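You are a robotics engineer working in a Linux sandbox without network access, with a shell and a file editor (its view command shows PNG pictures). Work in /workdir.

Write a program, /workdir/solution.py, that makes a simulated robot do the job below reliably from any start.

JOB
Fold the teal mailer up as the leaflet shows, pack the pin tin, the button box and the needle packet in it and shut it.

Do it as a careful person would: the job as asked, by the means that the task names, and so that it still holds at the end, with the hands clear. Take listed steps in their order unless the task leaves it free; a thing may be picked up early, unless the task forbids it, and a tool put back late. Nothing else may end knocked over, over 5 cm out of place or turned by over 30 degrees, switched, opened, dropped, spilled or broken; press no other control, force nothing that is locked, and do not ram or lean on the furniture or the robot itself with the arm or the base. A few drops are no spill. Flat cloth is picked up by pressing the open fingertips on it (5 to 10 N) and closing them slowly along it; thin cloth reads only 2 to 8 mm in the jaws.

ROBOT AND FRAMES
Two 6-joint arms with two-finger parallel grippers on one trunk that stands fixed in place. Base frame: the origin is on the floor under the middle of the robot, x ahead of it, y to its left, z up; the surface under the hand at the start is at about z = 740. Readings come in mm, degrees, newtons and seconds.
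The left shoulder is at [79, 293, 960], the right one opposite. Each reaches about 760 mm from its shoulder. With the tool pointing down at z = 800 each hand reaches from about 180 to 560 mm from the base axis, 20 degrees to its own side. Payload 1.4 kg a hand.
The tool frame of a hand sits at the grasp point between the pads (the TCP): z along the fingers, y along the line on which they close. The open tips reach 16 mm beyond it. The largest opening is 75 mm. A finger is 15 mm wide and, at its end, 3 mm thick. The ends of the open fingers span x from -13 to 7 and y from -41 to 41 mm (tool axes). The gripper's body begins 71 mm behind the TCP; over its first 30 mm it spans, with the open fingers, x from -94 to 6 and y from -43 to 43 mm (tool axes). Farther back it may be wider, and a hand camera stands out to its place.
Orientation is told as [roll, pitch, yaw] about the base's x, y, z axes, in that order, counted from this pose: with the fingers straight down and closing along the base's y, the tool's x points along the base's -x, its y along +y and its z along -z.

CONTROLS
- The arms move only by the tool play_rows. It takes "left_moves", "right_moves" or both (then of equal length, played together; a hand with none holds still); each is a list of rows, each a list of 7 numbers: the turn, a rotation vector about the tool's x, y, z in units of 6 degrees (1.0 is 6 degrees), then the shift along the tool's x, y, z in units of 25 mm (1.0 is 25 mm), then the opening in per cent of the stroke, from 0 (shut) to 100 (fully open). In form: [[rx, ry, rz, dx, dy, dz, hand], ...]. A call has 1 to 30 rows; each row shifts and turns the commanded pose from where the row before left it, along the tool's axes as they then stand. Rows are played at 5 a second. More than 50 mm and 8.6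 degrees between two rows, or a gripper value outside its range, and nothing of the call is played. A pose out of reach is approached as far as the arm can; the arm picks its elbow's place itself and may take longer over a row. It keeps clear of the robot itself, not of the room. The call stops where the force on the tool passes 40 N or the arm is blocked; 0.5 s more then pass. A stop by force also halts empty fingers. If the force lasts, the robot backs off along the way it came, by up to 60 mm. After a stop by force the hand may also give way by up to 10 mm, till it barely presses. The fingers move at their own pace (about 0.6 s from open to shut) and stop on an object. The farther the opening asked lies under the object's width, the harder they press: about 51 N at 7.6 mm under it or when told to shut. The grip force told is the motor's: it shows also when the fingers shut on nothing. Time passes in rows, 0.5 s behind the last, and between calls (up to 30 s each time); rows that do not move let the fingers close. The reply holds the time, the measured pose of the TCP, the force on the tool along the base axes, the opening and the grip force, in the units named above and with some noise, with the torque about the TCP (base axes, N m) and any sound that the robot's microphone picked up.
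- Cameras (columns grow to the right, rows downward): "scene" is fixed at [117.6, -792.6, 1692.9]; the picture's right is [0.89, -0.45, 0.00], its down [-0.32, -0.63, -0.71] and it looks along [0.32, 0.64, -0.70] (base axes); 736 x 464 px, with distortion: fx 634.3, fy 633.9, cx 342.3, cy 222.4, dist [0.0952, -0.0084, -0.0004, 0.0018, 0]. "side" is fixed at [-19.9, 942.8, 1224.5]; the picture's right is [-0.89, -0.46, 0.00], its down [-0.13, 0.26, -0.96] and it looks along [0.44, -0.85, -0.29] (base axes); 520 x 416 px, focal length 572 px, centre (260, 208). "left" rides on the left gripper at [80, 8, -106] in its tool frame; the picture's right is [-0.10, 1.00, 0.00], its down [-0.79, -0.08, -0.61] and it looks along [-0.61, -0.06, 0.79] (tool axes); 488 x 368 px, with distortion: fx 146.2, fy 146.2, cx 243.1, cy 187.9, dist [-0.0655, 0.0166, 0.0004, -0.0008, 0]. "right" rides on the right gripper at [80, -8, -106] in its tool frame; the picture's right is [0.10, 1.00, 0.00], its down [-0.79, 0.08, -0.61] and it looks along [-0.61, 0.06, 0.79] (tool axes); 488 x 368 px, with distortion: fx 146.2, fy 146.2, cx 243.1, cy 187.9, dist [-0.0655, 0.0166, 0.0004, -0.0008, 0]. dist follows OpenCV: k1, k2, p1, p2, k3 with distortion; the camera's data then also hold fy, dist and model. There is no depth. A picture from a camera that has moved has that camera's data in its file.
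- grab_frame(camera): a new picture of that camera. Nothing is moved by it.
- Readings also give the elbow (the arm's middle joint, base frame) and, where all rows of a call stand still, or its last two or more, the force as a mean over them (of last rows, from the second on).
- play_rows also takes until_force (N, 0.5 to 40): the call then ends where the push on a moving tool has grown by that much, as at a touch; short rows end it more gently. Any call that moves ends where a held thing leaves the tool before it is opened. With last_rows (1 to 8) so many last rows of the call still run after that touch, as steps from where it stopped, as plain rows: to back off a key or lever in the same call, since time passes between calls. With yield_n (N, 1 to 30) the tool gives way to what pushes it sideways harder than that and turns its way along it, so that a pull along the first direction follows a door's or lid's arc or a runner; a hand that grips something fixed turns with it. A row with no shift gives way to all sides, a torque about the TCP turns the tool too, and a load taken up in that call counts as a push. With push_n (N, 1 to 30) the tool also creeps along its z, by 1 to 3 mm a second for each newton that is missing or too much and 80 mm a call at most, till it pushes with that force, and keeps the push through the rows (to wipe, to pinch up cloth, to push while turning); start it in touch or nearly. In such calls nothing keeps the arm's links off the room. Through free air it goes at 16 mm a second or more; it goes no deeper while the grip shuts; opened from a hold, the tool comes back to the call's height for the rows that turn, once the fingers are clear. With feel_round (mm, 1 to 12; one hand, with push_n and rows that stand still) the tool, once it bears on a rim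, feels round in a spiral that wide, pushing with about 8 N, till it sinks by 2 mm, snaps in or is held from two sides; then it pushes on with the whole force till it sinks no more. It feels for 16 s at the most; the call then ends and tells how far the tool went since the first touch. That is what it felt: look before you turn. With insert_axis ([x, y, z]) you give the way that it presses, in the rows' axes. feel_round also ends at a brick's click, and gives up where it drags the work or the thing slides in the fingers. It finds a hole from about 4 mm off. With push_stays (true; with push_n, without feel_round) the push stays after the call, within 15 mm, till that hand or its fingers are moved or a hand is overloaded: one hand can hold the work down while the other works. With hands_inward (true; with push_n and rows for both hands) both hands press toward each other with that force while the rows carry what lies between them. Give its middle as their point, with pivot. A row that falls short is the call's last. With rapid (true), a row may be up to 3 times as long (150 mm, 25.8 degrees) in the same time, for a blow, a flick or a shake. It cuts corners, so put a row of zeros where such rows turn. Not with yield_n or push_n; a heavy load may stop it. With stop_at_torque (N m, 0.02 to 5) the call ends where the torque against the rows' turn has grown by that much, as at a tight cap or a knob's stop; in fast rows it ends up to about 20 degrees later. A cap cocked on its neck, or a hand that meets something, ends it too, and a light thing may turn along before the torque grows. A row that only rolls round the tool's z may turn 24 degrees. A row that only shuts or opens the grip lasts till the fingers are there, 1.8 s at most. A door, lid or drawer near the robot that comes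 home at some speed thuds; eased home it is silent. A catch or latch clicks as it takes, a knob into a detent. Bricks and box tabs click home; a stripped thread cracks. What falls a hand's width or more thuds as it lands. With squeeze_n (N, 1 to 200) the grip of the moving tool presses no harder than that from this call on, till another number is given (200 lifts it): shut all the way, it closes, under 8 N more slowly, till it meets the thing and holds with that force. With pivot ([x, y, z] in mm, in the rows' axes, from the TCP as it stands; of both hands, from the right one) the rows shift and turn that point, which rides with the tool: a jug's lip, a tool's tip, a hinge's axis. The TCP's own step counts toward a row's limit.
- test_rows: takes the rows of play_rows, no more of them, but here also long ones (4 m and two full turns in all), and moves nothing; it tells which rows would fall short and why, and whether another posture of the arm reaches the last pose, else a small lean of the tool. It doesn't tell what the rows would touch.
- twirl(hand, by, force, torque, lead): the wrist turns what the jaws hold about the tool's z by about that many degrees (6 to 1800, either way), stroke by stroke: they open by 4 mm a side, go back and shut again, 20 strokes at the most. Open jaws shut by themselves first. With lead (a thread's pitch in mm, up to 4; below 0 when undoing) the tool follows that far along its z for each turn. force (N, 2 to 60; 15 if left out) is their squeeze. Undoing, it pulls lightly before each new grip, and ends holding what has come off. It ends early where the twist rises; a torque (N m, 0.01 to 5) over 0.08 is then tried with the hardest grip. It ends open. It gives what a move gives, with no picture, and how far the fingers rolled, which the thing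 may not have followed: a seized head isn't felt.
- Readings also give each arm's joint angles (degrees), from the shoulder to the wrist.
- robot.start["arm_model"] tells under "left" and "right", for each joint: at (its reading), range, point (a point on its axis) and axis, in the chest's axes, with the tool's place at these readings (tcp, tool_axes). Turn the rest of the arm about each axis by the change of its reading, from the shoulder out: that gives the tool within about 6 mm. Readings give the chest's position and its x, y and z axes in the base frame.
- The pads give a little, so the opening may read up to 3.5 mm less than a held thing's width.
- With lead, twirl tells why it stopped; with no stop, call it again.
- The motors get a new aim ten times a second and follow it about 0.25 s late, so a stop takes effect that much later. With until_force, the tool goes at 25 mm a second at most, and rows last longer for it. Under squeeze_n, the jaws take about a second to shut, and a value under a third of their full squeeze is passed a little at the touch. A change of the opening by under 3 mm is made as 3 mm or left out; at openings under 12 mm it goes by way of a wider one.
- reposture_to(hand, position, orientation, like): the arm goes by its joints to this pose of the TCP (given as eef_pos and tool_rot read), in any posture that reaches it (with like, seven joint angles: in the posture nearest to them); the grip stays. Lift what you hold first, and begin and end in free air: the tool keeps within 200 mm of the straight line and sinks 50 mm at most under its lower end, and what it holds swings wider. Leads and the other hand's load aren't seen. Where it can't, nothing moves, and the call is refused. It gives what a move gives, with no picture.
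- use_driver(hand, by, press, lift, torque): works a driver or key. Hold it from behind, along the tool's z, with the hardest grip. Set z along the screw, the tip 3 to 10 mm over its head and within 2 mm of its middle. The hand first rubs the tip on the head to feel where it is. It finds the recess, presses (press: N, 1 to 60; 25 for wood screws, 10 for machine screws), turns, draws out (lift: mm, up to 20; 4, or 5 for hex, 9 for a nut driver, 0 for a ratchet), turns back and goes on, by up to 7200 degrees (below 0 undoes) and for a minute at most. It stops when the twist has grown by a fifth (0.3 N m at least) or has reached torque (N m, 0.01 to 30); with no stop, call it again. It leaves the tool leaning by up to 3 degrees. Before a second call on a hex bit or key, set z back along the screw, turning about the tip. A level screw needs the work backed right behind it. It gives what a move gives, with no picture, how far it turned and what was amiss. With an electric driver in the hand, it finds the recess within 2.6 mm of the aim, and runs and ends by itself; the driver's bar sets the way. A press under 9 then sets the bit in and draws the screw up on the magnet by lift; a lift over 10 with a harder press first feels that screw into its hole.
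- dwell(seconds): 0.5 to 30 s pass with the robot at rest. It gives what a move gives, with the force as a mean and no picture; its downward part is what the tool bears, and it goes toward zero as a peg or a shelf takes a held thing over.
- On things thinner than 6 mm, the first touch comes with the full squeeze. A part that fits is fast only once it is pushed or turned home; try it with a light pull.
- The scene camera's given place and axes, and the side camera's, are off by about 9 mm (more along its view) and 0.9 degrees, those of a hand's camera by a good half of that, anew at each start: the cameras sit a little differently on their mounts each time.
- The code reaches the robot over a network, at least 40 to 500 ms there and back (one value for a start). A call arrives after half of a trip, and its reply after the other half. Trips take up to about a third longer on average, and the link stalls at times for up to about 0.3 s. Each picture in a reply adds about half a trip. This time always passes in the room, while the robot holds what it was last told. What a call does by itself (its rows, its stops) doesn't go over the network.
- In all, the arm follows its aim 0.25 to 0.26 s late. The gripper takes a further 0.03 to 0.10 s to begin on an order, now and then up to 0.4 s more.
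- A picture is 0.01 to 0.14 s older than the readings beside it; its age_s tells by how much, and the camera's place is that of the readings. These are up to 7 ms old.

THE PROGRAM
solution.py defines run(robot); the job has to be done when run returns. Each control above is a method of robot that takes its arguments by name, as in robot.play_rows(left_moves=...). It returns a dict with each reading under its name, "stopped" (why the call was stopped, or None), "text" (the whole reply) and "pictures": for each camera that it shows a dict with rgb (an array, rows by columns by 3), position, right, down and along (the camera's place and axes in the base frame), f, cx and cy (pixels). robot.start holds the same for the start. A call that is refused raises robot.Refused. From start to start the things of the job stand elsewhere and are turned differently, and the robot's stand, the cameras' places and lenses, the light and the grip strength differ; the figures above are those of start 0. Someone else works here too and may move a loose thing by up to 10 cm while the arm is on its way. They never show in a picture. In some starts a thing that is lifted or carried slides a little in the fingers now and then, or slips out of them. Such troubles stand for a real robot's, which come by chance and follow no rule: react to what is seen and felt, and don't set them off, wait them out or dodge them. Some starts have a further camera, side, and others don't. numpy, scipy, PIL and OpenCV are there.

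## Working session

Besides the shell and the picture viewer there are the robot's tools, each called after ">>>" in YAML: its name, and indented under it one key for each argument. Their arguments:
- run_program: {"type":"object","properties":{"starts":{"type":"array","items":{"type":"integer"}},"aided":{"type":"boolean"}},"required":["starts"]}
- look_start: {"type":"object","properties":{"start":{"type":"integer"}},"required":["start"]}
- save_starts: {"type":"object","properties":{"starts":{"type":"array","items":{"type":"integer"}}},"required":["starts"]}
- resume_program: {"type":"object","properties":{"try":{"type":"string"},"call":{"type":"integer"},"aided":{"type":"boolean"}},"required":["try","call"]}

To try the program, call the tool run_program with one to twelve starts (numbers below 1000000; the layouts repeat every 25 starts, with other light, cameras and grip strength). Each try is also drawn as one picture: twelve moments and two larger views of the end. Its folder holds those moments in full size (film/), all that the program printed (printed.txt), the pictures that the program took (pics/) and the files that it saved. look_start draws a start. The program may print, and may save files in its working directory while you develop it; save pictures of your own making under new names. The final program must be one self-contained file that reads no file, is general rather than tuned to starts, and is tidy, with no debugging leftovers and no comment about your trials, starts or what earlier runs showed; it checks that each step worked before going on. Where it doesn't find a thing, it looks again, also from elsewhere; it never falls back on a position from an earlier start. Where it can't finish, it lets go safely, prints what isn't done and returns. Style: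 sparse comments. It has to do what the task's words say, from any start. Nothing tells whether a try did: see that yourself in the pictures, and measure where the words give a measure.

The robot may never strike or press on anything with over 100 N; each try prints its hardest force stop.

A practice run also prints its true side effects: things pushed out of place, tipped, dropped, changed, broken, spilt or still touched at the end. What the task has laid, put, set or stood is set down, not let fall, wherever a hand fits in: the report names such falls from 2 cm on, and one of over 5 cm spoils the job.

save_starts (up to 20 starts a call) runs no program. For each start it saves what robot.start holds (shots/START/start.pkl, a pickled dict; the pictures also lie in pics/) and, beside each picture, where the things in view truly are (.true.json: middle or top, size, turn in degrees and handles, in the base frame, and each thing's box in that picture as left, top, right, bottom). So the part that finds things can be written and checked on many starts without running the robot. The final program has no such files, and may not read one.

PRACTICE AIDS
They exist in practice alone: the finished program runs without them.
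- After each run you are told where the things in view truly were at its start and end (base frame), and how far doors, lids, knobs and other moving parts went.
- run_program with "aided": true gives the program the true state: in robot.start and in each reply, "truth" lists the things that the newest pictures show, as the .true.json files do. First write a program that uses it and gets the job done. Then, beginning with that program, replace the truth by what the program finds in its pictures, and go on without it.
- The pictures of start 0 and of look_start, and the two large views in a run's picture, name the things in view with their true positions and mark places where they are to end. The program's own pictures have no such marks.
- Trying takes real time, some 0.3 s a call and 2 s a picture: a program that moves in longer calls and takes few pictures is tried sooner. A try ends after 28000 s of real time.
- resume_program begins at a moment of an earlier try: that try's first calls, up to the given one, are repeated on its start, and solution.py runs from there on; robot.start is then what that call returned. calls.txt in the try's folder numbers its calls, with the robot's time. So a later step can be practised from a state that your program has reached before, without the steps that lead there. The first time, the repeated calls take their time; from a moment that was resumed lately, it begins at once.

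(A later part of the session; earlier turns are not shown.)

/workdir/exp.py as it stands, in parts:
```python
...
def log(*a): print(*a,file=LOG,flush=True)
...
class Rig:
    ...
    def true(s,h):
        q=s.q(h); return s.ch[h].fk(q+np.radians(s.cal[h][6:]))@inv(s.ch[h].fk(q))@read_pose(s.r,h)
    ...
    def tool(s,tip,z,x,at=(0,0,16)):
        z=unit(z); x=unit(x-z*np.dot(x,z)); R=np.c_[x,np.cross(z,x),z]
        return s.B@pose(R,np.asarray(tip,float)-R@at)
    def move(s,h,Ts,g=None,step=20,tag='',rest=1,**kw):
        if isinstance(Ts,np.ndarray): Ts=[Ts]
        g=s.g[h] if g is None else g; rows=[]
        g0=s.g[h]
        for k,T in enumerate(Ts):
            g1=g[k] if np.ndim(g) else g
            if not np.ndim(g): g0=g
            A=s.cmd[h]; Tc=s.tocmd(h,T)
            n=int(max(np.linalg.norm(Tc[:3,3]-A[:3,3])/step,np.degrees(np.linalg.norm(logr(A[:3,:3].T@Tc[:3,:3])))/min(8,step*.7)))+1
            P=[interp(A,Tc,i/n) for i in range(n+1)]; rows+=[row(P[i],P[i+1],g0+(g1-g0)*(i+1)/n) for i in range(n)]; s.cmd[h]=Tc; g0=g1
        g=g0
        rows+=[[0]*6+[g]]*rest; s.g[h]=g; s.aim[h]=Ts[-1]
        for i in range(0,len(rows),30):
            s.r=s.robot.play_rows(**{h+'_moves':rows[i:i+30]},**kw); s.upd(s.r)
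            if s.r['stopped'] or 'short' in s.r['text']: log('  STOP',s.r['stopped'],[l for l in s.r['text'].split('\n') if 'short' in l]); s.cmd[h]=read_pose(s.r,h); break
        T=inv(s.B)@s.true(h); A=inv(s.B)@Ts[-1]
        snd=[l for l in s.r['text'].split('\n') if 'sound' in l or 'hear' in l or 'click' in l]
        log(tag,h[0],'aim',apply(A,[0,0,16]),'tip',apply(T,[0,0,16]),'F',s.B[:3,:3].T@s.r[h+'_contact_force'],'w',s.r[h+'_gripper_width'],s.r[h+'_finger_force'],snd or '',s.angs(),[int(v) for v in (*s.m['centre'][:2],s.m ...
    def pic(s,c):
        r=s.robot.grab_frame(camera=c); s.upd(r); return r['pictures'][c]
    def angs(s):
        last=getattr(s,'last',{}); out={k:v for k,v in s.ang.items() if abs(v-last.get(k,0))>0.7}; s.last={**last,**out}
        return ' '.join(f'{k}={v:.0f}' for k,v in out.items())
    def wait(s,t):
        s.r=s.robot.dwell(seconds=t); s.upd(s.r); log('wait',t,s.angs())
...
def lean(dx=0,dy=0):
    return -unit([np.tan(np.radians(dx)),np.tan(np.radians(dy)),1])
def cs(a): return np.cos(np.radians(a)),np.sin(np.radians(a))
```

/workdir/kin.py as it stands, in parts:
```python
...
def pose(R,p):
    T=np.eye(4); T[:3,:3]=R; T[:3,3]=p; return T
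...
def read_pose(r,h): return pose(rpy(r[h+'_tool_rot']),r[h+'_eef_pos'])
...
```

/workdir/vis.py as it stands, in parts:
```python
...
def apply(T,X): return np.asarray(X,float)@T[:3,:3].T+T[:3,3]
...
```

```bash
cd /workdir; for d in $(ls -d runs/* | tail -3); do echo $d; cat $d/log.txt; done
```

```text
runs/012_start16
 l aim [-55.  -0.  60.] tip [-54.6  -0.9  59.3] F [-0.7 -1.1 -0.5] w 0.0 45.4   [381, -85, -96, 0]
 l aim [-55.  -0.   8.] tip [-54.5   0.2   8.8] F [-1.  -0.4  1.2] w 0.0 44.5   [381, -85, -96, 0]
 l aim [-57.   -0.2  -8. ] tip [-53.5  -1.2  -0.1] F [-3.8 -0.5  7.7] w 0.0 44.7   [381, -87, -96, 0]
 r aim [  50. -111.   60.] tip [  50.3 -111.7   60.4] F [-0.7  0.6  0. ] w 0.0 45.6   [381, -87, -96, 0]
 r aim [  50. -111.    6.] tip [  50.4 -110.7    8.4] F [-0.   0.4  0.2] w 0.0 45.5   [381, -87, -96, 0]
 r aim [  50.  -111.    -4.5] tip [  50.4 -110.9   -2.4] F [ 1.3 -0.1  1.8] w 0.0 46.2   [381, -87, -96, 0]
 r aim [ 46.  -99.2  -3. ] tip [  49.5 -105.    -2.1] F [ 2.2 -2.2  0. ] w 0.0 45.9   [385, -88, -94, 0]
8 r aim [ 45.8 -96.8   4.6] tip [  46.1 -100.1    4. ] F [ 0.  -0.3 -0.4] w 0.0 45.9  front=1 [387, -89, -92, 0]
16 r aim [ 50.  -91.8  10.6] tip [ 49.6 -93.    9.3] F [-0.7  0.4 -0.4] w 0.0 45.7   [387, -89, -92, 0]
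24 r aim [ 50.  -89.7  16.4] tip [ 50.2 -90.5  15.6] F [-1.1 -0.7 -1.4] w 0.0 46.3   [387, -89, -92, 0]
35 r aim [ 50.  -85.5  23.7] tip [ 50.1 -85.3  22.8] F [-0.2 -0.3 -0.2] w 0.0 45.8   [387, -89, -92, 0]
50 r aim [ 50.  -79.9  34.7] tip [ 49.8 -80.4  34.2] F [-0.4  0.7 -1. ] w 0.0 46.5   [387, -89, -92, 0]
65 r aim [ 50.  -69.5  41.4] tip [ 49.4 -69.8  41.9] F [-0.1 -1.1 -0.2] w 0.0 46.2   [387, -89, -92, 0]
80 r aim [ 50.  -57.7  45.1] tip [ 48.8 -58.4  45.7] F [ 2.1 -2.3  0.6] w 0.0 46.2   [387, -89, -92, 0]
92 r aim [ 50.  -47.8  45.8] tip [ 49.3 -47.4  46.3] F [ 1.  -2.5 -0.2] w 0.0 46.4   [387, -89, -92, 0]
 r aim [ 50. -85.  45.] tip [ 51.  -85.6  44.1] F [-0.9  1.5 -0.5] w 0.0 46.0   [387, -89, -92, 0]
wait 2 
wait 20 
100 r aim [ 50.  -44.7  44.3] tip [ 49.  -46.9  44.8] F [-0.7 -0.4  0.5] w 0.0 46.2   [387, -89, -92, 0]
 r aim [ 50. -85.  45.] tip [ 48.8 -86.9  46.2] F [-0.8  0.4 -0.7] w 0.0 45.9   [387, -89, -92, 0]
wait 2 
110 r aim [ 50.  -37.1  42.3] tip [ 50.4 -37.2  43.8] F [ 0.5 -1.2  0.3] w 0.0 46.0   [387, -89, -92, 0]
 r aim [ 50. -85.  45.] tip [ 51.2 -87.2  45.1] F [-0.1  1.3 -0.4] w 0.0 46.0   [387, -89, -92, 0]
wait 2 
120 r aim [ 50. -30.  39.] tip [ 50.5 -29.7  40.4] F [ 0.8 -1.2  0.2] w 0.0 46.1   [387, -89, -92, 0]
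 r aim [ 50. -85.  45.] tip [ 50.6 -86.9  45. ] F [-1.2  1.6 -1.3] w 0.0 45.7   [387, -89, -92, 0]
wait 2 
wait 30 
runs/012_start4
 l aim [-55.   0.  60.] tip [-58.2  -0.1  60.4] F [-0.3 -1.8  1.1] w 0.0 42.1   [412, -29, -91, 0]
 l aim [-55.   0.   8.] tip [-56.7   1.2  11.2] F [-0.2 -0.6 -0.2] w 0.0 41.7   [412, -29, -91, 0]
 l aim [-57.  -0.  -8.] tip [-56.5  -0.3  -2.5] F [-1.1  0.9  4.5] w 0.0 41.7   [412, -31, -91, 0]
 r aim [  50. -111.   60.] tip [  50.5 -110.4   61.3] F [-0.9 -0.   0.2] w 0.0 37.9   [412, -31, -91, 0]
 r aim [  50. -111.    6.] tip [  50.2 -111.2    8. ] F [-0.   0.3  0.4] w 0.0 37.7   [412, -31, -91, 0]
 r aim [  50.  -111.    -4.5] tip [  50.6 -110.8   -3.1] F [ 0.5 -0.7  3.6] w 0.0 37.6   [412, -31, -91, 0]
 r aim [  50.  -100.5   -3. ] tip [  52.4 -104.1   -2.5] F [ 0.9 -1.9  0.7] w 0.0 37.9   [413, -31, -91, 0]
8 r aim [ 47.3 -99.9   5.5] tip [  47.6 -101.6    4.5] F [-0.8  0.5 -0.6] w 0.0 38.0  front=1 [413, -32, -90, 0]
16 r aim [ 50.  -97.6  12.3] tip [ 49.2 -99.1  10.5] F [-0.6 -0.2 -1.1] w 0.0 37.9   [413, -32, -90, 0]
24 r aim [ 50.  -95.2  18.8] tip [ 49.8 -96.5  16.7] F [-0.8  0.8 -0.9] w 0.0 37.8   [413, -32, -90, 0]
35 r aim [ 50.  -90.5  27.2] tip [ 50.5 -91.1  25.3] F [-0.4  1.6 -2.2] w 0.0 37.6   [413, -32, -90, 0]
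50 r aim [ 50.  -82.6  38. ] tip [ 50.5 -83.1  36.4] F [-0.6  1.2 -1.6] w 0.0 37.9   [413, -32, -90, 0]
65 r aim [ 50.  -71.3  45.2] tip [ 49.8 -71.7  46. ] F [ 1.  -1.3  0.1] w 0.0 38.1   [413, -32, -90, 0]
80 r aim [ 50.  -58.4  49.2] tip [ 48.2 -58.4  50.1] F [ 1.  -1.3  0.5] w 0.0 37.7   [413, -32, -90, 0]
92 r aim [ 50.  -47.7  50. ] tip [ 49.8 -47.8  50.3] F [ 0.9 -1.8  0.4] w 0.0 38.4   [413, -32, -90, 0]
 r aim [ 50. -85.  45.] tip [ 50.1 -85.6  43.5] F [-1.6  1.7 -0.8] w 0.0 38.0   [413, -32, -90, 0]
wait 2 
wait 20 
100 r aim [ 50.  -44.7  44.3] tip [ 49.4 -45.5  44.3] F [-0.7  0.5  0.6] w 0.0 37.8   [413, -32, -90, 0]
 r aim [ 50. -85.  45.] tip [ 49.3 -85.9  45.2] F [-1.8  1.3 -0.2] w 0.0 37.5   [413, -32, -90, 0]
wait 2 
110 r aim [ 50.  -37.1  42.3] tip [ 49.9 -36.1  42.6] F [ 0.6 -1.6 -0.1] w 0.0 37.8   [413, -32, -90, 0]
 r aim [ 50. -85.  45.] tip [ 50.2 -85.9  44.8] F [-1.1  1.1  0.3] w 0.0 38.0   [413, -32, -90, 0]
wait 2 
120 r aim [ 50. -30.  39.] tip [ 49.2 -29.   40. ] F [ 1.9 -1.2  0.8] w 0.0 37.8   [413, -32, -90, 0]
 r aim [ 50. -85.  45.] tip [ 50.  -86.1  43.2] F [-1.7  0.6 -1.3] w 0.0 38.5   [413, -32, -90, 0]
wait 2 
wait 30 
runs/012_start7
 l aim [-55.   0.  60.] tip [-56.2  -0.3  61.4] F [-1.6 -3.6  0.4] w 0.0 42.2   [447, -123, -91, 0]
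 l aim [-55.   0.   8.] tip [-54.8   0.9  10.2] F [ 0.2 -0.7  0.5] w 0.0 42.4   [447, -123, -91, 0]
 l aim [-56.  -0.  -8.] tip [-55.1  -0.   -2.4] F [-2.9 -2.2  5. ] w 0.0 42.7   [447, -124, -91, 0]
 r aim [  50. -111.   60.] tip [  50.4 -111.3   59.8] F [-0.8 -0.6  0.5] w 0.0 37.1   [447, -124, -91, 0]
 r aim [  50. -111.    6.] tip [  50.2 -112.     5.7] F [-1.4 -0.6  1.6] w 0.0 36.9   [447, -124, -91, 0]
 r aim [  50.  -111.    -4.5] tip [  50.  -110.9   -1.7] F [-0.3 -0.1  7.1] w 0.0 36.7   [447, -124, -91, 0]
 r aim [ 50.  -96.5  -3. ] tip [  51.4 -109.2   -1.9] F [-2.2 -3.9  9.4] w 0.0 36.1   [447, -124, -91, 0]
8 r aim [ 47.3 -98.9   5. ] tip [  48.4 -101.8    3.3] F [ 0.2 -1.  -2.1] w 0.0 36.6   [449, -125, -90, 0]
16 r aim [ 50.  -94.7  11.5] tip [ 49.3 -95.7  10.7] F [-0.9  0.7 -1.1] w 0.0 37.1   [449, -125, -90, 0]
24 r aim [ 50.  -92.4  17.6] tip [ 49.7 -94.1  15.4] F [-0.9  0.3 -1.5] w 0.0 36.9   [449, -125, -90, 0]
35 r aim [ 50.  -88.   25.5] tip [ 50.3 -89.4  23.4] F [ 0.2 -0.8 -0.7] w 0.0 36.9   [449, -125, -90, 0]
50 r aim [ 50.  -81.3  36.3] tip [ 49.5 -82.6  35.3] F [-0.1 -0.7 -0.1] w 0.0 36.7   [449, -125, -90, 0]
65 r aim [ 50.  -70.4  43.3] tip [ 49.5 -70.9  43.9] F [ 0.2 -1.9  0.2] w 0.0 36.8   [449, -125, -90, 0]
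80 r aim [ 50.  -58.1  47.1] tip [ 48.8 -59.1  48. ] F [ 1.1 -1.4  0.9] w 0.0 36.1   [449, -125, -90, 0]
92 r aim [ 50.  -47.8  47.9] tip [ 49.8 -47.7  48.3] F [ 1.3 -1.1  1.1] w 0.0 36.6   [449, -125, -90, 0]
 r aim [ 50. -85.  45.] tip [ 50.2 -85.1  43.8] F [-1.1  1.8 -0.6] w 0.0 36.5   [449, -125, -90, 0]
wait 2 
wait 20 
100 r aim [ 50.  -44.7  44.3] tip [ 50.3 -45.7  44.6] F [-1.4  1.1 -1.3] w 0.0 36.4   [449, -126, -90, 0]
 r aim [ 50. -85.  45.] tip [ 49.8 -85.6  44.4] F [-1.5  1.3 -0.6] w 0.0 36.8   [449, -126, -90, 0]
wait 2 
110 r aim [ 50.  -37.1  42.3] tip [ 50.5 -36.5  44. ] F [ 0.8 -1.   0.2] w 0.0 36.9   [449, -126, -90, 0]
 r aim [ 50. -85.  45.] tip [ 50.6 -84.9  44. ] F [-0.6  1.5 -0.2] w 0.0 36.3   [449, -126, -90, 0]
wait 2 
120 r aim [ 50. -30.  39.] tip [ 50.9 -30.9  39.9] F [ 0.6 -1.2 -0.9] w 0.0 36.8   [449, -126, -90, 0]
 r aim [ 50. -85.  45.] tip [ 51.2 -87.2  44.5] F [-1.7  1.8 -1.4] w 0.0 36.6   [449, -126, -90, 0]
wait 2 
wait 30 
```

```bash
cd /workdir; python3 - <<'E'
s=open('exp.py').read()
a=s.index("        log(tag,h[0]"); b=s.index("    def pic")
s=s[:a]+'''        f=lambda v:','.join(f'{x:.0f}' for x in v)
        m=[int(v) for v in (*s.m['centre'][:2],s.m['yaw'],s.m['tilt'])]; mm=f(m) if m!=getattr(s,'lastm',None) else ''; s.lastm=m
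        if tag is not None: log(tag,h[0],f(apply(A,[0,0,16])),'d',f(apply(T,[0,0,16])-apply(A,[0,0,16])),'F',f(s.B[:3,:3].T@s.r[h+'_contact_force']),f"w{s.r[h+'_gripper_width']}/{s.r[h+'_finger_force']:.0f}" if g>0 or s.r[h+'_gripper_width']>.5 else '',snd or '',s.angs(),mm)
'''+s[b:]
open('exp.py','w').write(s)
E
cat > solution.py <<'E'
import sys; sys.path.insert(0,'/workdir')
from exp import *
def run(robot):
    g=Rig(robot)
    def R(y,z,t,w,x=35):
        T=g.tool([x,y,z],rot(X,-t)@D,X)
        return T@pose(np.eye(3),[0,-np.sign(T[:3,1]@g.B[:3,1])*w/2,0])
    g.move('right',R(-34,100,-2.8,75),100,tag=None)
    g.pic('right')
    g.move('right',R(-34,10,-2.8,75),100,tag=None)
    for k,sq in enumerate((5,8,3)):
        g.move('right',R(-34,-8,-2.8,75),100,step=5)
        g.move('right',R(-34,-8,-2.8,67),0,step=3,rest=12,squeeze_n=sq,tag=sq)
        for t in (1,5,9,13,17,21,25,30,35):
            g.move('right',R(-34,-8,t,67-t*.12),0,step=3,rest=0,tag=t)
            if t>4 and g.ang['front']<t*.6: break
        g.move('right',R(-34,-8,t,75),100,rest=3); g.wait(1)
        if g.ang['front']>15: break
        g.move('right',R(-34,10,-2.8,75),100,tag=None)
    g.wait(20)
    g.move('right',R(-40,-8,20,75),100,rest=1)
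    g.move('right',[R(-40,-8,20,w) for w in (60,45,30,15,8)],[w/.75 for w in (60,45,30,15,8)],step=4,squeeze_n=10)
    g.move('right',R(-45,-4,0,3),0,rest=4,step=4)
    g.move('right',R(-35,-4,0,40),40/.75,rest=4); g.wait(2); g.wait(30)
    for t in (10,20,30):
        g.move('right',R(-45,-4,0,3),0,rest=6,step=6)
        g.move('right',R(-45,-4,t,3),0,rest=2,step=6)
        g.move('right',R(-35,-4,0,40),40/.75,rest=4); g.wait(2)
    g.wait(30); g.wait(30)
    g.pic('scene')
E
```

```text
(no output)
```

>>> run_program:
  starts: [16]
  aided: true

```text
start 16: the program ran to its end; ended at 205 s after 52 calls; force stops 0; side effects: parcel is still touched; parcel front is still touched; picture: runs/013_start16/film.png
truly, at the start (base frame, mm): teal mailer middle [381.0, -85.0, 741.0], turned -96.0 degrees; pin tin middle [453.0, 193.0, 748.0], turned 127.0 degrees; teal mailer inside top [385.0, -85.0, 743.0], turned -96.0 degrees; button box middle [558.0, 167.0, 748.0], turned -42.0 degrees; needle packet middle [563.0, 77.0, 748.0], turned 71.0 degrees; teal mailer front wall middle [308.0, -77.0, 741.0], turned to -0.0 degrees (shut 90.0, open 0.0); teal mailer left front ear middle [319.0, 17.0, 741.0], turned to -0.0 degrees (shut 90.0, open 0.0); teal mailer right front ear middle [299.0, -172.0, 741.0], turned to -0.0 degrees (shut 90.0, open 0.0); teal mailer left outer wall middle [392.0, 21.0, 741.0], turned to -0.0 degrees (shut 90.0, open 0.0); teal mailer right outer wall middle [370.0, -190.0, 741.0], turned to -0.0 degrees (shut 90.0, open 0.0); teal mailer back wall middle [455.0, -92.0, 741.0], turned to -0.0 degrees (shut 90.0, open 0.0); teal mailer left wall top middle [395.0, 52.0, 741.0], turned to -0.0 degrees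 (shut 90.0, open 0.0); teal mailer right wall top middle [367.0, -221.0, 741.0], turned to -0.0 degrees (shut 90.0, open 0.0); teal mailer left back ear middle [463.0, 2.0, 741.0], turned to 0.0 degrees (shut 90.0, open 0.0); teal mailer right back ear middle [444.0, -186.0, 741.0], turned to 0.0 degrees (shut 90.0, open 0.0); teal mailer left inner wall middle [398.0, 81.0, 741.0], turned to -0.0 degrees (shut 90.0, open 0.0)
truly, at the end (base frame, mm): teal mailer middle [364.0, -87.0, 742.0], turned -94.0 degrees; pin tin middle [453.0, 193.0, 748.0], turned 127.0 degrees; teal mailer inside top [368.0, -87.0, 743.0], turned -94.0 degrees; button box middle [558.0, 167.0, 748.0], turned -42.0 degrees; needle packet middle [563.0, 77.0, 748.0], turned 71.0 degrees; teal mailer front wall middle [291.0, -82.0, 742.0], turned to 1.9 degrees (shut 90.0, open 0.0); teal mailer right front ear middle [285.0, -176.0, 742.0], turned to 0.2 degrees (shut 90.0, open 0.0); teal mailer right outer wall middle [357.0, -192.0, 742.0], turned to 0.5 degrees (shut 90.0, open 0.0); teal mailer right wall top middle [354.0, -223.0, 742.0], turned to 0.0 degrees (shut 90.0, open 0.0); teal mailer left front ear middle [298.0, 13.0, 742.0], turned to 0.1 degrees (shut 90.0, open 0.0); teal mailer right inner wall middle [352.0, -253.0, 743.0], turned to -0.0 degrees (shut 90.0, open 0.0); teal mailer back wall middle [438.0, -92.0, 742.0], turned to -0.4 degrees (shut 90.0, open 0.0); teal mailer right back ear middle [430.0, -186.0, 742.0], turned to 0.1 degrees (shut 90.0, open 0.0); teal mailer left outer wall middle [371.0, 19.0, 742.0], turned to 0.1 degrees (shut 90.0, open 0.0); teal mailer left wall top middle [373.0, 50.0, 742.0], turned to -0.1 degrees (shut 90.0, open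 0.0); teal mailer left back ear middle [443.0, 3.0, 742.0], turned to 0.0 degrees (shut 90.0, open 0.0)
truly, parts that move: teal mailer front wall turns from 90 (shut) to 0 (open) degrees: -0 at the start, -0 to 17.4 on the way, 1.9 at the end; teal mailer left front ear turns from 90 (shut) to 0 (open) degrees: -0 at the start, -0 to 0.1 on the way, 0.1 at the end; teal mailer right front ear turns from 90 (shut) to 0 (open) degrees: -0 at the start, -0 to 0.2 on the way, 0.2 at the end; teal mailer left outer wall turns from 90 (shut) to 0 (open) degrees: -0 at the start, -0 to 0.7 on the way, 0.1 at the end; teal mailer right outer wall turns from 90 (shut) to 0 (open) degrees: -0 at the start, -0 to 0.6 on the way, 0.5 at the end; teal mailer back wall turns from 90 (shut) to 0 (open) degrees: -0 at the start, -0.4 to 0.1 on the way, -0.4 at the end; teal mailer left wall top turns from 90 (shut) to 0 (open) degrees: -0 at the start, -0.1 to -0 on the way, -0.1 at the end; teal mailer right wall top turns from 90 (shut) to 0 (open) degrees: -0 at the start, -0 to -0 on the way, 0 at the end
```

```bash
cd /workdir; for d in $(ls -d runs/* | tail -1); do echo $d; cat $d/log.txt; done
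```

```text
runs/013_start16
 r 35,-71,-10 d 1,0,7 F -2,-6,19 w74.6/0   
5 r 35,-67,-10 d 2,-1,7 F -2,-5,20 w66.4/7  front=1 
1 r 35,-67,-7 d 2,-1,7 F -2,-6,19 w66.3/6  front=6 
5 r 35,-67,-5 d 2,-2,7 F -2,-4,16 w66.2/5  front=8 
9 r 35,-67,-3 d 2,-2,8 F -1,-4,14 w65.9/4  front=13 
13 r 35,-66,-1 d 1,-2,8 F -2,-2,17 w65.7/2  front=17 
17 r 36,-63,1 d 2,1,6 F -2,2,11 w49.1/0  front=2 379,-84,-96,0
 r 35,-68,3 d 1,-4,9 F -3,1,17 w74.5/0   377,-84,-96,0
wait 1 
 r 35,-71,-10 d 1,1,7 F -2,-7,20 w74.5/0   
8 r 34,-68,-10 d 1,-0,7 F -2,-6,20 w67.3/10   377,-85,-96,0
1 r 35,-67,-7 d 0,-0,7 F -2,-6,19 w67.2/9  front=6 
5 r 35,-67,-5 d -0,-1,7 F -2,-5,18 w67.0/8  front=12 
9 r 35,-67,-3 d -0,-1,7 F -3,-4,17 w67.0/7  front=13 
13 r 35,-67,-1 d -1,2,6 F -4,1,16 w52.4/0  front=2 378,-85,-96,0
 r 35,-70,0 d 0,-5,8 F -3,-2,19 w74.5/0   377,-85,-96,0
wait 1 
 r 35,-71,-10 d 1,-1,7 F -2,-6,21 w74.6/0   
3 r 35,-67,-10 d 1,-1,7 F -3,-6,21 w65.8/6   
1 r 35,-67,-7 d 1,-1,7 F -2,-5,19 w65.7/6  front=7 
5 r 35,-67,-5 d 1,-2,7 F -3,-5,20 w65.7/6  front=10 
9 r 35,-67,-3 d 1,-1,7 F -3,-2,18 w64.4/0  front=4 
 r 34,-71,-2 d 1,-2,8 F -4,-1,20 w74.6/0   377,-86,-96,0
wait 1 
wait 20 
 r 35,-75,5 d -0,2,7 F -2,1,16 w74.8/0   
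 r 35,-40,-7 d 0,-11,13 F -4,0,20 w32.4/0   373,-86,-96,0
 r 34,-43,-4 d -0,6,4 F 1,-0,11    369,-86,-95,0
 r 36,-46,-4 d -3,23,6 F -2,5,14 w39.5/0   360,-84,-95,0
wait 2 
wait 30 
 r 35,-48,-4 d -2,8,4 F -1,1,13    
 r 35,-46,-4 d -0,6,4 F -1,1,12    
 r 34,-57,-4 d 0,-3,4 F -2,-1,13 w39.9/0  front=0 362,-85,-95,0
wait 2 
 r 35,-45,-4 d -0,-0,4 F -2,0,13   front=2 360,-85,-95,0
 r 35,-46,-3 d -1,-0,5 F -1,-0,9    
 r 34,-55,-4 d 0,-9,5 F -3,-3,16 w39.6/0   360,-86,-95,0
wait 2 
 r 35,-46,-4 d -0,-3,5 F -3,-1,12 w8.8/4  front=1 
 r 34,-47,-3 d -0,-4,5 F 1,-1,3   front=2 361,-87,-95,0
 r 35,-55,-4 d 10,-13,5 F -2,-2,12 w39.6/0   
wait 2 
wait 30 
wait 30 
```

```bash
cd /workdir; cat > solution.py <<'E'
import sys; sys.path.insert(0,'/workdir')
from exp import *
def run(robot):
    g=Rig(robot)
    def R(y,z,t,w,x=35):
        T=g.tool([x,y,z],rot(X,-t)@D,X)
        return T@pose(np.eye(3),[0,-np.sign(T[:3,1]@g.B[:3,1])*w/2,0])
    g.move('right',R(-32,100,-2.8,75),100,tag=None)
    g.pic('right')
    g.move('right',R(-32,10,-2.8,75),100,tag=None)
    for k,sq in enumerate((12,15,8)):
        g.move('right',R(-32,-10,-2.8,75),100,step=5)
        g.move('right',R(-32,-10,-2.8,69),0,step=3,rest=6,squeeze_n=sq,tag=sq)
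        w=g.r['right_gripper_width']
        ts=(4,11,18,25,31,37); ws=[w-3-t*.14 for t in ts]
        g.move('right',[R(-32,-10,t,w) for t,w in zip(ts,ws)],[w/.75 for w in ws],step=40,rest=0,squeeze_n=200)
        g.wait(1); g.wait(2)
        g.move('right',R(-32,-10,37,75),100,rest=3); g.wait(1)
        if g.ang['front']>12: break
        g.move('right',R(-32,10,-2.8,75),100,tag=None)
    g.wait(20)
    if g.ang['front']<12: return
    g.move('right',R(-32,-8,0,75),100,rest=1)
    g.move('right',[R(-34,-8,12,w) for w in (66,)],[66/.75],step=4)
    for w in (56,46,36,26):
        g.move('right',R(-34,-8,12,w),[w/.75],step=4)
    g.move('right',R(-34,-8,0,50),50/.75,rest=4); g.wait(2); g.wait(30)
    for t in (0,10,20,30):
        g.move('right',R(-45,-1,0,3),0,rest=6,step=6)
        g.move('right',R(-45,-1,t,3),0,rest=2,step=6)
        g.move('right',R(-35,2,0,40),40/.75,rest=4); g.wait(2)
    g.wait(30); g.wait(30)
    g.pic('scene')
E
```

```text
(no output)
```

>>> run_program:
  starts: [16]
  aided: true

```text
start 16: the program ran to its end; ended at 218 s after 55 calls; force stops 0; side effects: parcel front is still touched; picture: runs/014_start16/film.png
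truly, at the start (base frame, mm): teal mailer middle [381.0, -85.0, 741.0], turned -96.0 degrees; pin tin middle [453.0, 193.0, 748.0], turned 127.0 degrees; teal mailer inside top [385.0, -85.0, 743.0], turned -96.0 degrees; button box middle [558.0, 167.0, 748.0], turned -42.0 degrees; needle packet middle [563.0, 77.0, 748.0], turned 71.0 degrees; teal mailer front wall middle [308.0, -77.0, 741.0], turned to -0.0 degrees (shut 90.0, open 0.0); teal mailer left front ear middle [319.0, 17.0, 741.0], turned to -0.0 degrees (shut 90.0, open 0.0); teal mailer right front ear middle [299.0, -172.0, 741.0], turned to -0.0 degrees (shut 90.0, open 0.0); teal mailer left outer wall middle [392.0, 21.0, 741.0], turned to -0.0 degrees (shut 90.0, open 0.0); teal mailer right outer wall middle [370.0, -190.0, 741.0], turned to -0.0 degrees (shut 90.0, open 0.0); teal mailer back wall middle [455.0, -92.0, 741.0], turned to -0.0 degrees (shut 90.0, open 0.0); teal mailer left wall top middle [395.0, 52.0, 741.0], turned to -0.0 degrees (shut 90.0, open 0.0); teal mailer right wall top middle [367.0, -221.0, 741.0], turned to -0.0 degrees (shut 90.0, open 0.0); teal mailer left back ear middle [463.0, 2.0, 741.0], turned to 0.0 degrees (shut 90.0, open 0.0); teal mailer right back ear middle [444.0, -186.0, 741.0], turned to 0.0 degrees (shut 90.0, open 0.0); teal mailer left inner wall middle [398.0, 81.0, 741.0], turned to -0.0 degrees (shut 90.0, open 0.0)
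truly, at the end (base frame, mm): teal mailer middle [525.0, -119.0, 753.0], turned -85.0 degrees; pin tin middle [453.0, 193.0, 748.0], turned 127.0 degrees; teal mailer inside top [529.0, -119.0, 755.0], turned -85.0 degrees; button box middle [558.0, 167.0, 748.0], turned -42.0 degrees; needle packet middle [563.0, 77.0, 748.0], turned 71.0 degrees; teal mailer front wall middle [453.0, -125.0, 741.0], turned to 14.4 degrees (shut 90.0, open 0.0); teal mailer right front ear middle [462.0, -219.0, 742.0], turned to 0.1 degrees (shut 90.0, open 0.0); teal mailer right outer wall middle [534.0, -225.0, 754.0], turned to 2.4 degrees (shut 90.0, open 0.0); teal mailer left front ear middle [447.0, -30.0, 742.0], turned to 0.1 degrees (shut 90.0, open 0.0); teal mailer right wall top middle [536.0, -255.0, 755.0], turned to -0.1 degrees (shut 90.0, open 0.0); teal mailer back wall middle [597.0, -113.0, 772.0], turned to 0.9 degrees (shut 90.0, open 0.0); teal mailer right inner wall middle [538.0, -285.0, 757.0], turned to -0.1 degrees (shut 90.0, open 0.0); teal mailer left outer wall middle [516.0, -13.0, 754.0], turned to 2.3 degrees (shut 90.0, open 0.0); teal mailer right back ear middle [603.0, -208.0, 771.0], turned to -0.0 degrees (shut 90.0, open 0.0); teal mailer left wall top middle [513.0, 17.0, 755.0], turned to -0.1 degrees (shut 90.0, open 0.0); teal mailer left back ear middle [587.0, -19.0, 771.0], turned to 0.1 degrees (shut 90.0, open 0.0)
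truly, parts that move: teal mailer front wall turns from 90 (shut) to 0 (open) degrees: -0 at the start, -0 to 21.3 on the way, 14.4 at the end; teal mailer left front ear turns from 90 (shut) to 0 (open) degrees: -0 at the start, -0 to 0.1 on the way, 0.1 at the end; teal mailer right front ear turns from 90 (shut) to 0 (open) degrees: -0 at the start, -0 to 0.1 on the way, 0.1 at the end; teal mailer left outer wall turns from 90 (shut) to 0 (open) degrees: -0 at the start, -0 to 2.4 on the way, 2.3 at the end; teal mailer right outer wall turns from 90 (shut) to 0 (open) degrees: -0 at the start, -0 to 2.6 on the way, 2.4 at the end; teal mailer back wall turns from 90 (shut) to 0 (open) degrees: -0 at the start, -1.2 to 2.9 on the way, 0.9 at the end; teal mailer left wall top turns from 90 (shut) to 0 (open) degrees: -0 at the start, -0.1 to -0 on the way, -0.1 at the end; teal mailer right wall top turns from 90 (shut) to 0 (open) degrees: -0 at the start, -0.1 to -0 on the way, -0.1 at the end
```

```bash
cd /workdir; for d in $(ls -d runs/* | tail -1); do echo $d; cat $d/log.txt; done
```

```text
runs/014_start16
 r 35,-69,-12 d 1,-0,8 F -3,-8,24 w74.5/0   
12 r 35,-66,-12 d 2,-0,8 F -4,-7,25 w69.2/13  front=1 
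 r 35,-56,8 d 0,-4,12 F -2,3,15 w60.5/0  front=0 
wait 1 
wait 2 
 r 35,-62,13 d -0,-5,13 F -2,2,14 w74.6/0   
wait 1 
 r 35,-69,-12 d 1,-0,9 F -4,-8,25 w74.5/0   
15 r 34,-67,-12 d 1,-0,8 F -2,-7,25 w69.0/17  front=1 381,-86,-96,0
 r 35,-57,8 d -0,-5,13 F -2,2,13 w61.9/0  front=4 outerR=1 382,-86,-96,0
wait 1 
wait 2 
 r 35,-62,13 d -1,-6,13 F -3,5,14 w74.4/0   
wait 1 
 r 35,-69,-12 d 2,-1,8 F -4,-7,25 w74.4/0   
8 r 35,-66,-12 d 2,-0,8 F -4,-7,26 w68.4/7   
 r 35,-57,8 d 1,-5,13 F -2,4,15 w60.7/0  front=18 383,-87,-96,0
wait 1 
wait 2 
 r 35,-61,13 d 0,-6,13 F -4,5,15 w74.2/0   382,-87,-96,0
wait 1 
wait 20 
 r 35,-70,-8 d 2,-5,8 F -5,-5,23 w74.2/0   382,-88,-96,0
 r 35,-65,-1 d 2,-5,8 F -2,-3,20 w67.1/0   381,-88,-96,0
 r 35,-64,-2 d 2,-8,9 F -2,-2,16 w56.7/3   384,-88,-96,0
 r 32,-60,-3 d 4,-15,11 F -4,-4,18 w48.1/13   387,-90,-95,0
 r 33,-56,-4 d 3,-24,14 F -4,-3,22 w39.5/18  front=21 391,-92,-95,0
 r 31,-58,-5 d 5,-22,9 F -1,-4,9 w25.5/0  front=10 outerL=1 back=-1 402,-97,-95,10
 r 35,-59,-8 d 2,-32,10 F -7,-7,28 w48.5/0   
wait 2 
wait 30 
 r 34,-59,-1 d 3,-9,2 F 1,-3,4    415,-99,-95,9
 r 34,-60,-1 d 3,-8,2 F -0,-2,3    428,-101,-95,10
 r 35,-84,2 d 1,-4,1 F 1,-3,2 w39.9/0   456,-102,-94,4
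wait 2 
 r 36,-92,-1 d 0,-4,2 F 1,-2,1   front=12 outerL=0 500,-99,-91,12
 r 34,-64,-1 d 1,-4,2 F 1,-3,0   front=15 back=-0 517,-99,-90,15
 r 31,-74,2 d 3,-9,0 F -2,2,2 w39.9/0  front=18 outerL=1 outerR=2 back=1 536,-103,-90,18
wait 2 
 r 29,-36,-1 d 1,-7,3 F 1,-4,4    523,-107,-86,14
  IK right 58.14587116850989 [ 23.   77.7  32.9  84.8  83.6 -72.1]
  STOP None ['right hand out of reach, approached as far as the arm can: row 5 (row 5: joint 4 at its end (1 is at the shoulder); short by 1.0 mm and 4.0 degrees)']
 r 31,-46,-0 d -3,2,3 F -1,-2,4    522,-110,-85,14
 r 34,-57,2 d -4,-7,-0 F -4,-1,7 w39.8/0  front=15 outerL=2 outerR=3 back=3 524,-111,-85,12
wait 2 
 r 32,-43,-1 d 0,-9,1 F -2,-3,6   front=13 outerL=1 outerR=2 back=1 521,-115,-85,13
  IK right 94.85272233027642 [ 21.4  80.2  29.6  80.1  81.9 -75.7]
  STOP None ['right hand out of reach, approached as far as the arm can: row 6 (row 6: joint 4 at its end (1 is at the shoulder); short by 1.0 mm and 3.0 degrees)']
 r 33,-47,-0 d -1,-5,2 F -2,1,6    522,-117,-85,14
 r 34,-57,2 d -0,-16,-1 F -5,-3,13 w39.5/0  front=14 outerL=2 524,-118,-85,14
wait 2 
wait 30 
wait 30 
```

```bash
cd /workdir; sed -n 18,28p runs/014_start16/calls.txt | cut -c1-150; cat > solution.py <<'E'
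import sys; sys.path.insert(0,'/workdir')
from exp import *
def run(robot):
    g=Rig(robot,16); g.pic('right')
    T=g.true('right'); T[2,3]+=50; g.move('right',T,100,tag=None)
    W=lambda y,z,t=0:g.tool([50,y,z],lean(0,-t),X)
    g.move('right',W(-125,60,25),0,tag=None)
    H=lambda z:g.tool([-30,25,z],lean(-35,0),-Y)
    g.move('left',H(60),0,tag=None); g.move('left',H(8),0,tag=None); g.move('left',H(-10),0,step=5)
    B=g.B.copy()
    def W(y,z,t=25):
        return B@inv(g.B)@g.tool([20,y,z],lean(15,-t),X)
    g.move('right',W(-115,8),0,tag=None)
    g.move('right',W(-96,8),0,step=5)
    def arc(a,r=44):
        c,s=cs(a); return W(-46.5-r*c-4*s,r*s-4*c,25 if a<100 else 25)
    a0=20
    for a in (35,50,70,90,105,120):
        g.move('right',[arc(b) for b in np.arange(a0,a+1,5)],0,step=8,tag=a)
        a0=max(20,a-40)
        g.move('right',[arc(b) for b in np.arange(a,a0-1,-10)],0,step=20,tag=None); g.wait(1); g.wait(10)
    g.wait(30); g.wait(30); g.wait(30); log(g.ang['front'])
E
```

```text
18 35.8 s dwell
19 37.9 s play_rows
20 39.9 s play_rows
21 42.0 s play_rows
22 44.0 s play_rows
23 45.7 s dwell
24 48.4 s dwell
25 50.0 s play_rows
26 51.7 s dwell
27 72.5 s dwell
28 74.4 s play_rows
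```

>>> resume_program:
  try: "runs/014_start16"
  call: 26
  aided: true

```text
start 16: the program ran to its end; ended at 266 s after 36 calls; force stops 0; side effects: parcel is still touched; picture: runs/015_start16/film.png
truly, at the start (base frame, mm): teal mailer middle [381.0, -85.0, 741.0], turned -96.0 degrees; pin tin middle [453.0, 193.0, 748.0], turned 127.0 degrees; teal mailer inside top [385.0, -85.0, 743.0], turned -96.0 degrees; button box middle [558.0, 167.0, 748.0], turned -42.0 degrees; needle packet middle [563.0, 77.0, 748.0], turned 71.0 degrees; teal mailer front wall middle [308.0, -77.0, 741.0], turned to -0.0 degrees (shut 90.0, open 0.0); teal mailer left front ear middle [319.0, 17.0, 741.0], turned to -0.0 degrees (shut 90.0, open 0.0); teal mailer right front ear middle [299.0, -172.0, 741.0], turned to -0.0 degrees (shut 90.0, open 0.0); teal mailer left outer wall middle [392.0, 21.0, 741.0], turned to -0.0 degrees (shut 90.0, open 0.0); teal mailer right outer wall middle [370.0, -190.0, 741.0], turned to -0.0 degrees (shut 90.0, open 0.0); teal mailer back wall middle [455.0, -92.0, 741.0], turned to -0.0 degrees (shut 90.0, open 0.0); teal mailer left wall top middle [395.0, 52.0, 741.0], turned to -0.0 degrees (shut 90.0, open 0.0); teal mailer right wall top middle [367.0, -221.0, 741.0], turned to -0.0 degrees (shut 90.0, open 0.0); teal mailer left back ear middle [463.0, 2.0, 741.0], turned to 0.0 degrees (shut 90.0, open 0.0); teal mailer right back ear middle [444.0, -186.0, 741.0], turned to 0.0 degrees (shut 90.0, open 0.0); teal mailer left inner wall middle [398.0, 81.0, 741.0], turned to -0.0 degrees (shut 90.0, open 0.0)
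truly, at the end (base frame, mm): teal mailer middle [400.0, -101.0, 741.0], turned -85.0 degrees; pin tin middle [453.0, 193.0, 748.0], turned 127.0 degrees; teal mailer inside top [404.0, -101.0, 743.0], turned -85.0 degrees; button box middle [558.0, 167.0, 748.0], turned -42.0 degrees; needle packet middle [563.0, 77.0, 748.0], turned 71.0 degrees; teal mailer front wall middle [330.0, -108.0, 754.0], turned to 26.7 degrees (shut 90.0, open 0.0); teal mailer back wall middle [474.0, -94.0, 741.0], turned to 0.0 degrees (shut 90.0, open 0.0); teal mailer left outer wall middle [390.0, 4.0, 742.0], turned to 0.0 degrees (shut 90.0, open 0.0); teal mailer left back ear middle [463.0, 0.0, 742.0], turned to 0.1 degrees (shut 90.0, open 0.0); teal mailer left front ear middle [322.0, -13.0, 753.0], turned to 0.0 degrees (shut 90.0, open 0.0); teal mailer right front ear middle [340.0, -202.0, 753.0], turned to 0.0 degrees (shut 90.0, open 0.0); teal mailer left wall top middle [387.0, 35.0, 742.0], turned to -0.0 degrees (shut 90.0, open 0.0); teal mailer lid middle [546.0, -87.0, 742.0], turned to -0.0 degrees (shut 90.0, open 0.0); teal mailer left inner wall middle [384.0, 65.0, 742.0], turned to -0.0 degrees (shut 90.0, open 0.0); teal mailer left lid wing middle [537.0, -1.0, 742.0], turned to 0.0 degrees (shut 90.0, open 0.0); teal mailer right outer wall middle [410.0, -207.0, 742.0], turned to 0.0 degrees (shut 90.0, open 0.0)
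truly, parts that move: teal mailer front wall turns from 90 (shut) to 0 (open) degrees: -0 at the start, -0 to 53.6 on the way, 26.7 at the end; teal mailer left front ear turns from 90 (shut) to 0 (open) degrees: -0 at the start, -0 to -0 on the way, 0 at the end; teal mailer right front ear turns from 90 (shut) to 0 (open) degrees: -0 at the start, -0 to 0.1 on the way, 0 at the end; teal mailer left outer wall turns from 90 (shut) to 0 (open) degrees: -0 at the start, -0 to 0.2 on the way, 0 at the end; teal mailer right outer wall turns from 90 (shut) to 0 (open) degrees: -0 at the start, -0 to 1 on the way, 0 at the end; teal mailer back wall turns from 90 (shut) to 0 (open) degrees: -0 at the start, -0 to 1.5 on the way, 0 at the end; teal mailer left wall top turns from 90 (shut) to 0 (open) degrees: -0 at the start, -0 to -0 on the way, -0 at the end; teal mailer right wall top turns from 90 (shut) to 0 (open) degrees: -0 at the start, -0 to -0 on the way, -0 at the end
```

```bash
cd /workdir; for d in $(ls -d runs/* | tail -1); do echo $d; cat $d/log.txt; done
```

```text
runs/015_start16
 l -33,25,-10 d 4,-1,10 F -5,-2,8   front=18 382,-91,-96,0
 r 17,-97,8 d 2,2,-16 F 2,-3,2   front=16 383,-92,-95,0
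35 r 13,-90,22 d 7,-1,-19 F 1,-3,-2   front=29 386,-94,-93,0
wait 1 front=22
wait 10 
50 r 12,-83,31 d 7,-2,-18 F 2,-2,-3   front=38 back=1 386,-95,-93,1
wait 1 front=18 back=0
wait 10 
70 r 11,-73,40 d 10,-7,-21 F 2,-4,-3   front=45 back=2 388,-96,-92,1
wait 1 front=23 back=0
wait 10 
90 r 6,-64,44 d 12,-12,-21 F 2,-8,3   front=54 394,-98,-89,0
wait 1 front=34
wait 10 
105 r 1,-61,44 d 9,-15,-21 F 1,-8,4   front=54 402,-100,-85,0
wait 1 front=27
wait 10 
120 r 4,-50,40 d 2,6,-10 F 0,-2,1    
wait 1 
wait 10 
wait 30 
wait 30 
wait 30 
26.7
```

```bash
cd /workdir; python3 - <<'E'
s=open('solution.py').read()
s=s.replace("g.move('right',T,100,tag=None)","g.move('right',T,100,tag=None,rest=3); g.cmd['right']=read_pose(g.r,'right')")
s=s.replace("H(-10)","H(-16)").replace("(35,50,70,90,105,120)","(50,70,90,105,120,135)").replace("a0=max(20,a-40)","a0=max(15,a-60)")
s=s.replace("g.wait(1); g.wait(10)","g.wait(3)")
s=s.replace("    B=g.B.copy()\n","").replace("B@inv(g.B)@g.tool","g.tool").replace("[-30,25,z]","[-50,25,z]").replace("[20,y,z],lean(15,-t)","[25,y,z],lean(15,-t)")
open('solution.py','w').write(s)
E
```

```text
(no output)
```

>>> resume_program:
  try: "runs/014_start16"
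  call: 26
  aided: true

```text
start 16: the program ran to its end; ended at 222 s after 30 calls; force stops 0; side effects: parcel is still touched; picture: runs/016_start16/film.png
truly, at the start (base frame, mm): teal mailer middle [381.0, -85.0, 741.0], turned -96.0 degrees; pin tin middle [453.0, 193.0, 748.0], turned 127.0 degrees; teal mailer inside top [385.0, -85.0, 743.0], turned -96.0 degrees; button box middle [558.0, 167.0, 748.0], turned -42.0 degrees; needle packet middle [563.0, 77.0, 748.0], turned 71.0 degrees; teal mailer front wall middle [308.0, -77.0, 741.0], turned to -0.0 degrees (shut 90.0, open 0.0); teal mailer left front ear middle [319.0, 17.0, 741.0], turned to -0.0 degrees (shut 90.0, open 0.0); teal mailer right front ear middle [299.0, -172.0, 741.0], turned to -0.0 degrees (shut 90.0, open 0.0); teal mailer left outer wall middle [392.0, 21.0, 741.0], turned to -0.0 degrees (shut 90.0, open 0.0); teal mailer right outer wall middle [370.0, -190.0, 741.0], turned to -0.0 degrees (shut 90.0, open 0.0); teal mailer back wall middle [455.0, -92.0, 741.0], turned to -0.0 degrees (shut 90.0, open 0.0); teal mailer left wall top middle [395.0, 52.0, 741.0], turned to -0.0 degrees (shut 90.0, open 0.0); teal mailer right wall top middle [367.0, -221.0, 741.0], turned to -0.0 degrees (shut 90.0, open 0.0); teal mailer left back ear middle [463.0, 2.0, 741.0], turned to 0.0 degrees (shut 90.0, open 0.0); teal mailer right back ear middle [444.0, -186.0, 741.0], turned to 0.0 degrees (shut 90.0, open 0.0); teal mailer left inner wall middle [398.0, 81.0, 741.0], turned to -0.0 degrees (shut 90.0, open 0.0)
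truly, at the end (base frame, mm): teal mailer middle [422.0, -109.0, 741.0], turned -66.0 degrees; pin tin middle [453.0, 193.0, 748.0], turned 127.0 degrees; teal mailer inside top [425.0, -107.0, 743.0], turned -66.0 degrees; button box middle [558.0, 167.0, 748.0], turned -42.0 degrees; needle packet middle [563.0, 78.0, 748.0], turned 70.0 degrees; teal mailer left outer wall middle [379.0, -12.0, 742.0], turned to 0.1 degrees (shut 90.0, open 0.0); teal mailer left back ear middle [449.0, 7.0, 742.0], turned to 0.1 degrees (shut 90.0, open 0.0); teal mailer front wall middle [356.0, -138.0, 750.0], turned to 17.9 degrees (shut 90.0, open 0.0); teal mailer back wall middle [489.0, -79.0, 742.0], turned to 0.0 degrees (shut 90.0, open 0.0); teal mailer right front ear middle [395.0, -225.0, 749.0], turned to 0.0 degrees (shut 90.0, open 0.0); teal mailer left wall top middle [366.0, 16.0, 742.0], turned to -0.1 degrees (shut 90.0, open 0.0); teal mailer left front ear middle [318.0, -51.0, 749.0], turned to 0.0 degrees (shut 90.0, open 0.0); teal mailer left inner wall middle [354.0, 44.0, 742.0], turned to -0.0 degrees (shut 90.0, open 0.0); teal mailer right outer wall middle [465.0, -206.0, 742.0], turned to 0.0 degrees (shut 90.0, open 0.0); teal mailer left lid wing middle [520.0, 30.0, 742.0], turned to 0.0 degrees (shut 90.0, open 0.0); teal mailer lid middle [556.0, -49.0, 742.0], turned to -0.0 degrees (shut 90.0, open 0.0)
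truly, parts that move: teal mailer front wall turns from 90 (shut) to 0 (open) degrees: -0 at the start, -0 to 46.9 on the way, 17.9 at the end; teal mailer left front ear turns from 90 (shut) to 0 (open) degrees: -0 at the start, -0 to -0 on the way, 0 at the end; teal mailer right front ear turns from 90 (shut) to 0 (open) degrees: -0 at the start, -0 to -0 on the way, 0 at the end; teal mailer left outer wall turns from 90 (shut) to 0 (open) degrees: -0 at the start, -0 to 0.2 on the way, 0.1 at the end; teal mailer right outer wall turns from 90 (shut) to 0 (open) degrees: -0 at the start, -0 to 0.7 on the way, 0 at the end; teal mailer back wall turns from 90 (shut) to 0 (open) degrees: -0 at the start, -0 to 1.6 on the way, 0 at the end; teal mailer left wall top turns from 90 (shut) to 0 (open) degrees: -0 at the start, -0.1 to -0 on the way, -0.1 at the end; teal mailer right wall top turns from 90 (shut) to 0 (open) degrees: -0 at the start, -0 to -0 on the way, -0 at the end
```

```bash
cd /workdir; for d in $(ls -d runs/* | tail -1); do echo $d; cat $d/log.txt; done
```

```text
runs/016_start16
 l -55,24,-16 d 6,-0,14 F -6,-0,12   front=18 382,-93,-96,0
 r 25,-96,8 d 3,-4,-1 F 1,-2,2   front=15 
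50 r 18,-82,31 d 9,-8,-5 F 1,-2,-2   front=36 385,-96,-93,1
wait 3 front=20
70 r 16,-73,40 d 10,-14,-6 F 2,-3,-2   front=43 back=2 394,-102,-87,2
wait 3 front=18 back=0
90 r 9,-65,44 d 10,-21,-8 F 1,-6,-0   front=47 412,-108,-74,0
wait 3 front=21
105 r 24,-39,44 d 1,1,3 F 1,-1,1   front=18 423,-109,-66,0
wait 3 
120 r 25,-28,40 d 0,-1,3 F -1,-2,1    
wait 3 
135 r 25,-18,34 d 1,-2,2 F -0,-1,0    
wait 3 
wait 30 
wait 30 
wait 30 
17.9
```

```bash
cd /workdir; cat > solution.py <<'E'
import sys; sys.path.insert(0,'/workdir')
from exp import *
def run(robot):
    g=Rig(robot,16); g.pic('right')
    T=g.true('right'); T[2,3]+=60; g.move('right',T,100,tag=None,rest=3); g.cmd['right']=read_pose(g.r,'right')
    def G(a,r,t=None,off=0,x=30):
        c,s=cs(a); t=a if t is None else t; ct,st=cs(t)
        return g.tool([x,-46.5-r*c+off*st,r*s+off*ct],[0,ct,-st],X)
    g.move('right',G(20,95,50,10),40,tag=None)
    H=lambda z:g.tool([0,35,z],lean(-20,15),-X)
    g.move('left',H(60),0,tag=None); g.move('left',H(8),0,tag=None); g.move('left',H(-14),0,step=5)
    g.move('right',G(8,65,45,15),40,tag=None)
    g.move('right',G(8,46,45,15),40,step=5)
    g.move('right',[G(a,44,45,15) for a in (15,25,35,45)],40,step=5)
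    g.move('right',G(45,42,45,0),0,step=5,rest=3)
    g.move('left',H(60),0,tag=None); g.move('left',g.tool([-180,0,150],D,-X),0,tag=None)
    a0=45
    for a in (60,75,90,105,120,130):
        g.move('right',[G(b,40) for b in np.arange(a0+5,a+1,5)],0,step=8,tag=a)
        g.move('right',G(a,44,a,-22),100,step=8,tag=None,rest=3); g.wait(1); g.wait(10)
        a0=g.ang['front']
        if a==130: break
        a0=max(45,round(a0/5)*5)
        g.move('right',G(a0,42,a0,12),60,step=8,tag=None)
        g.move('right',G(a0,42),0,step=8,rest=3,tag=None)
    g.wait(30); g.wait(30); g.wait(30); log(g.ang['front'])
E
```

```text
(no output)
```

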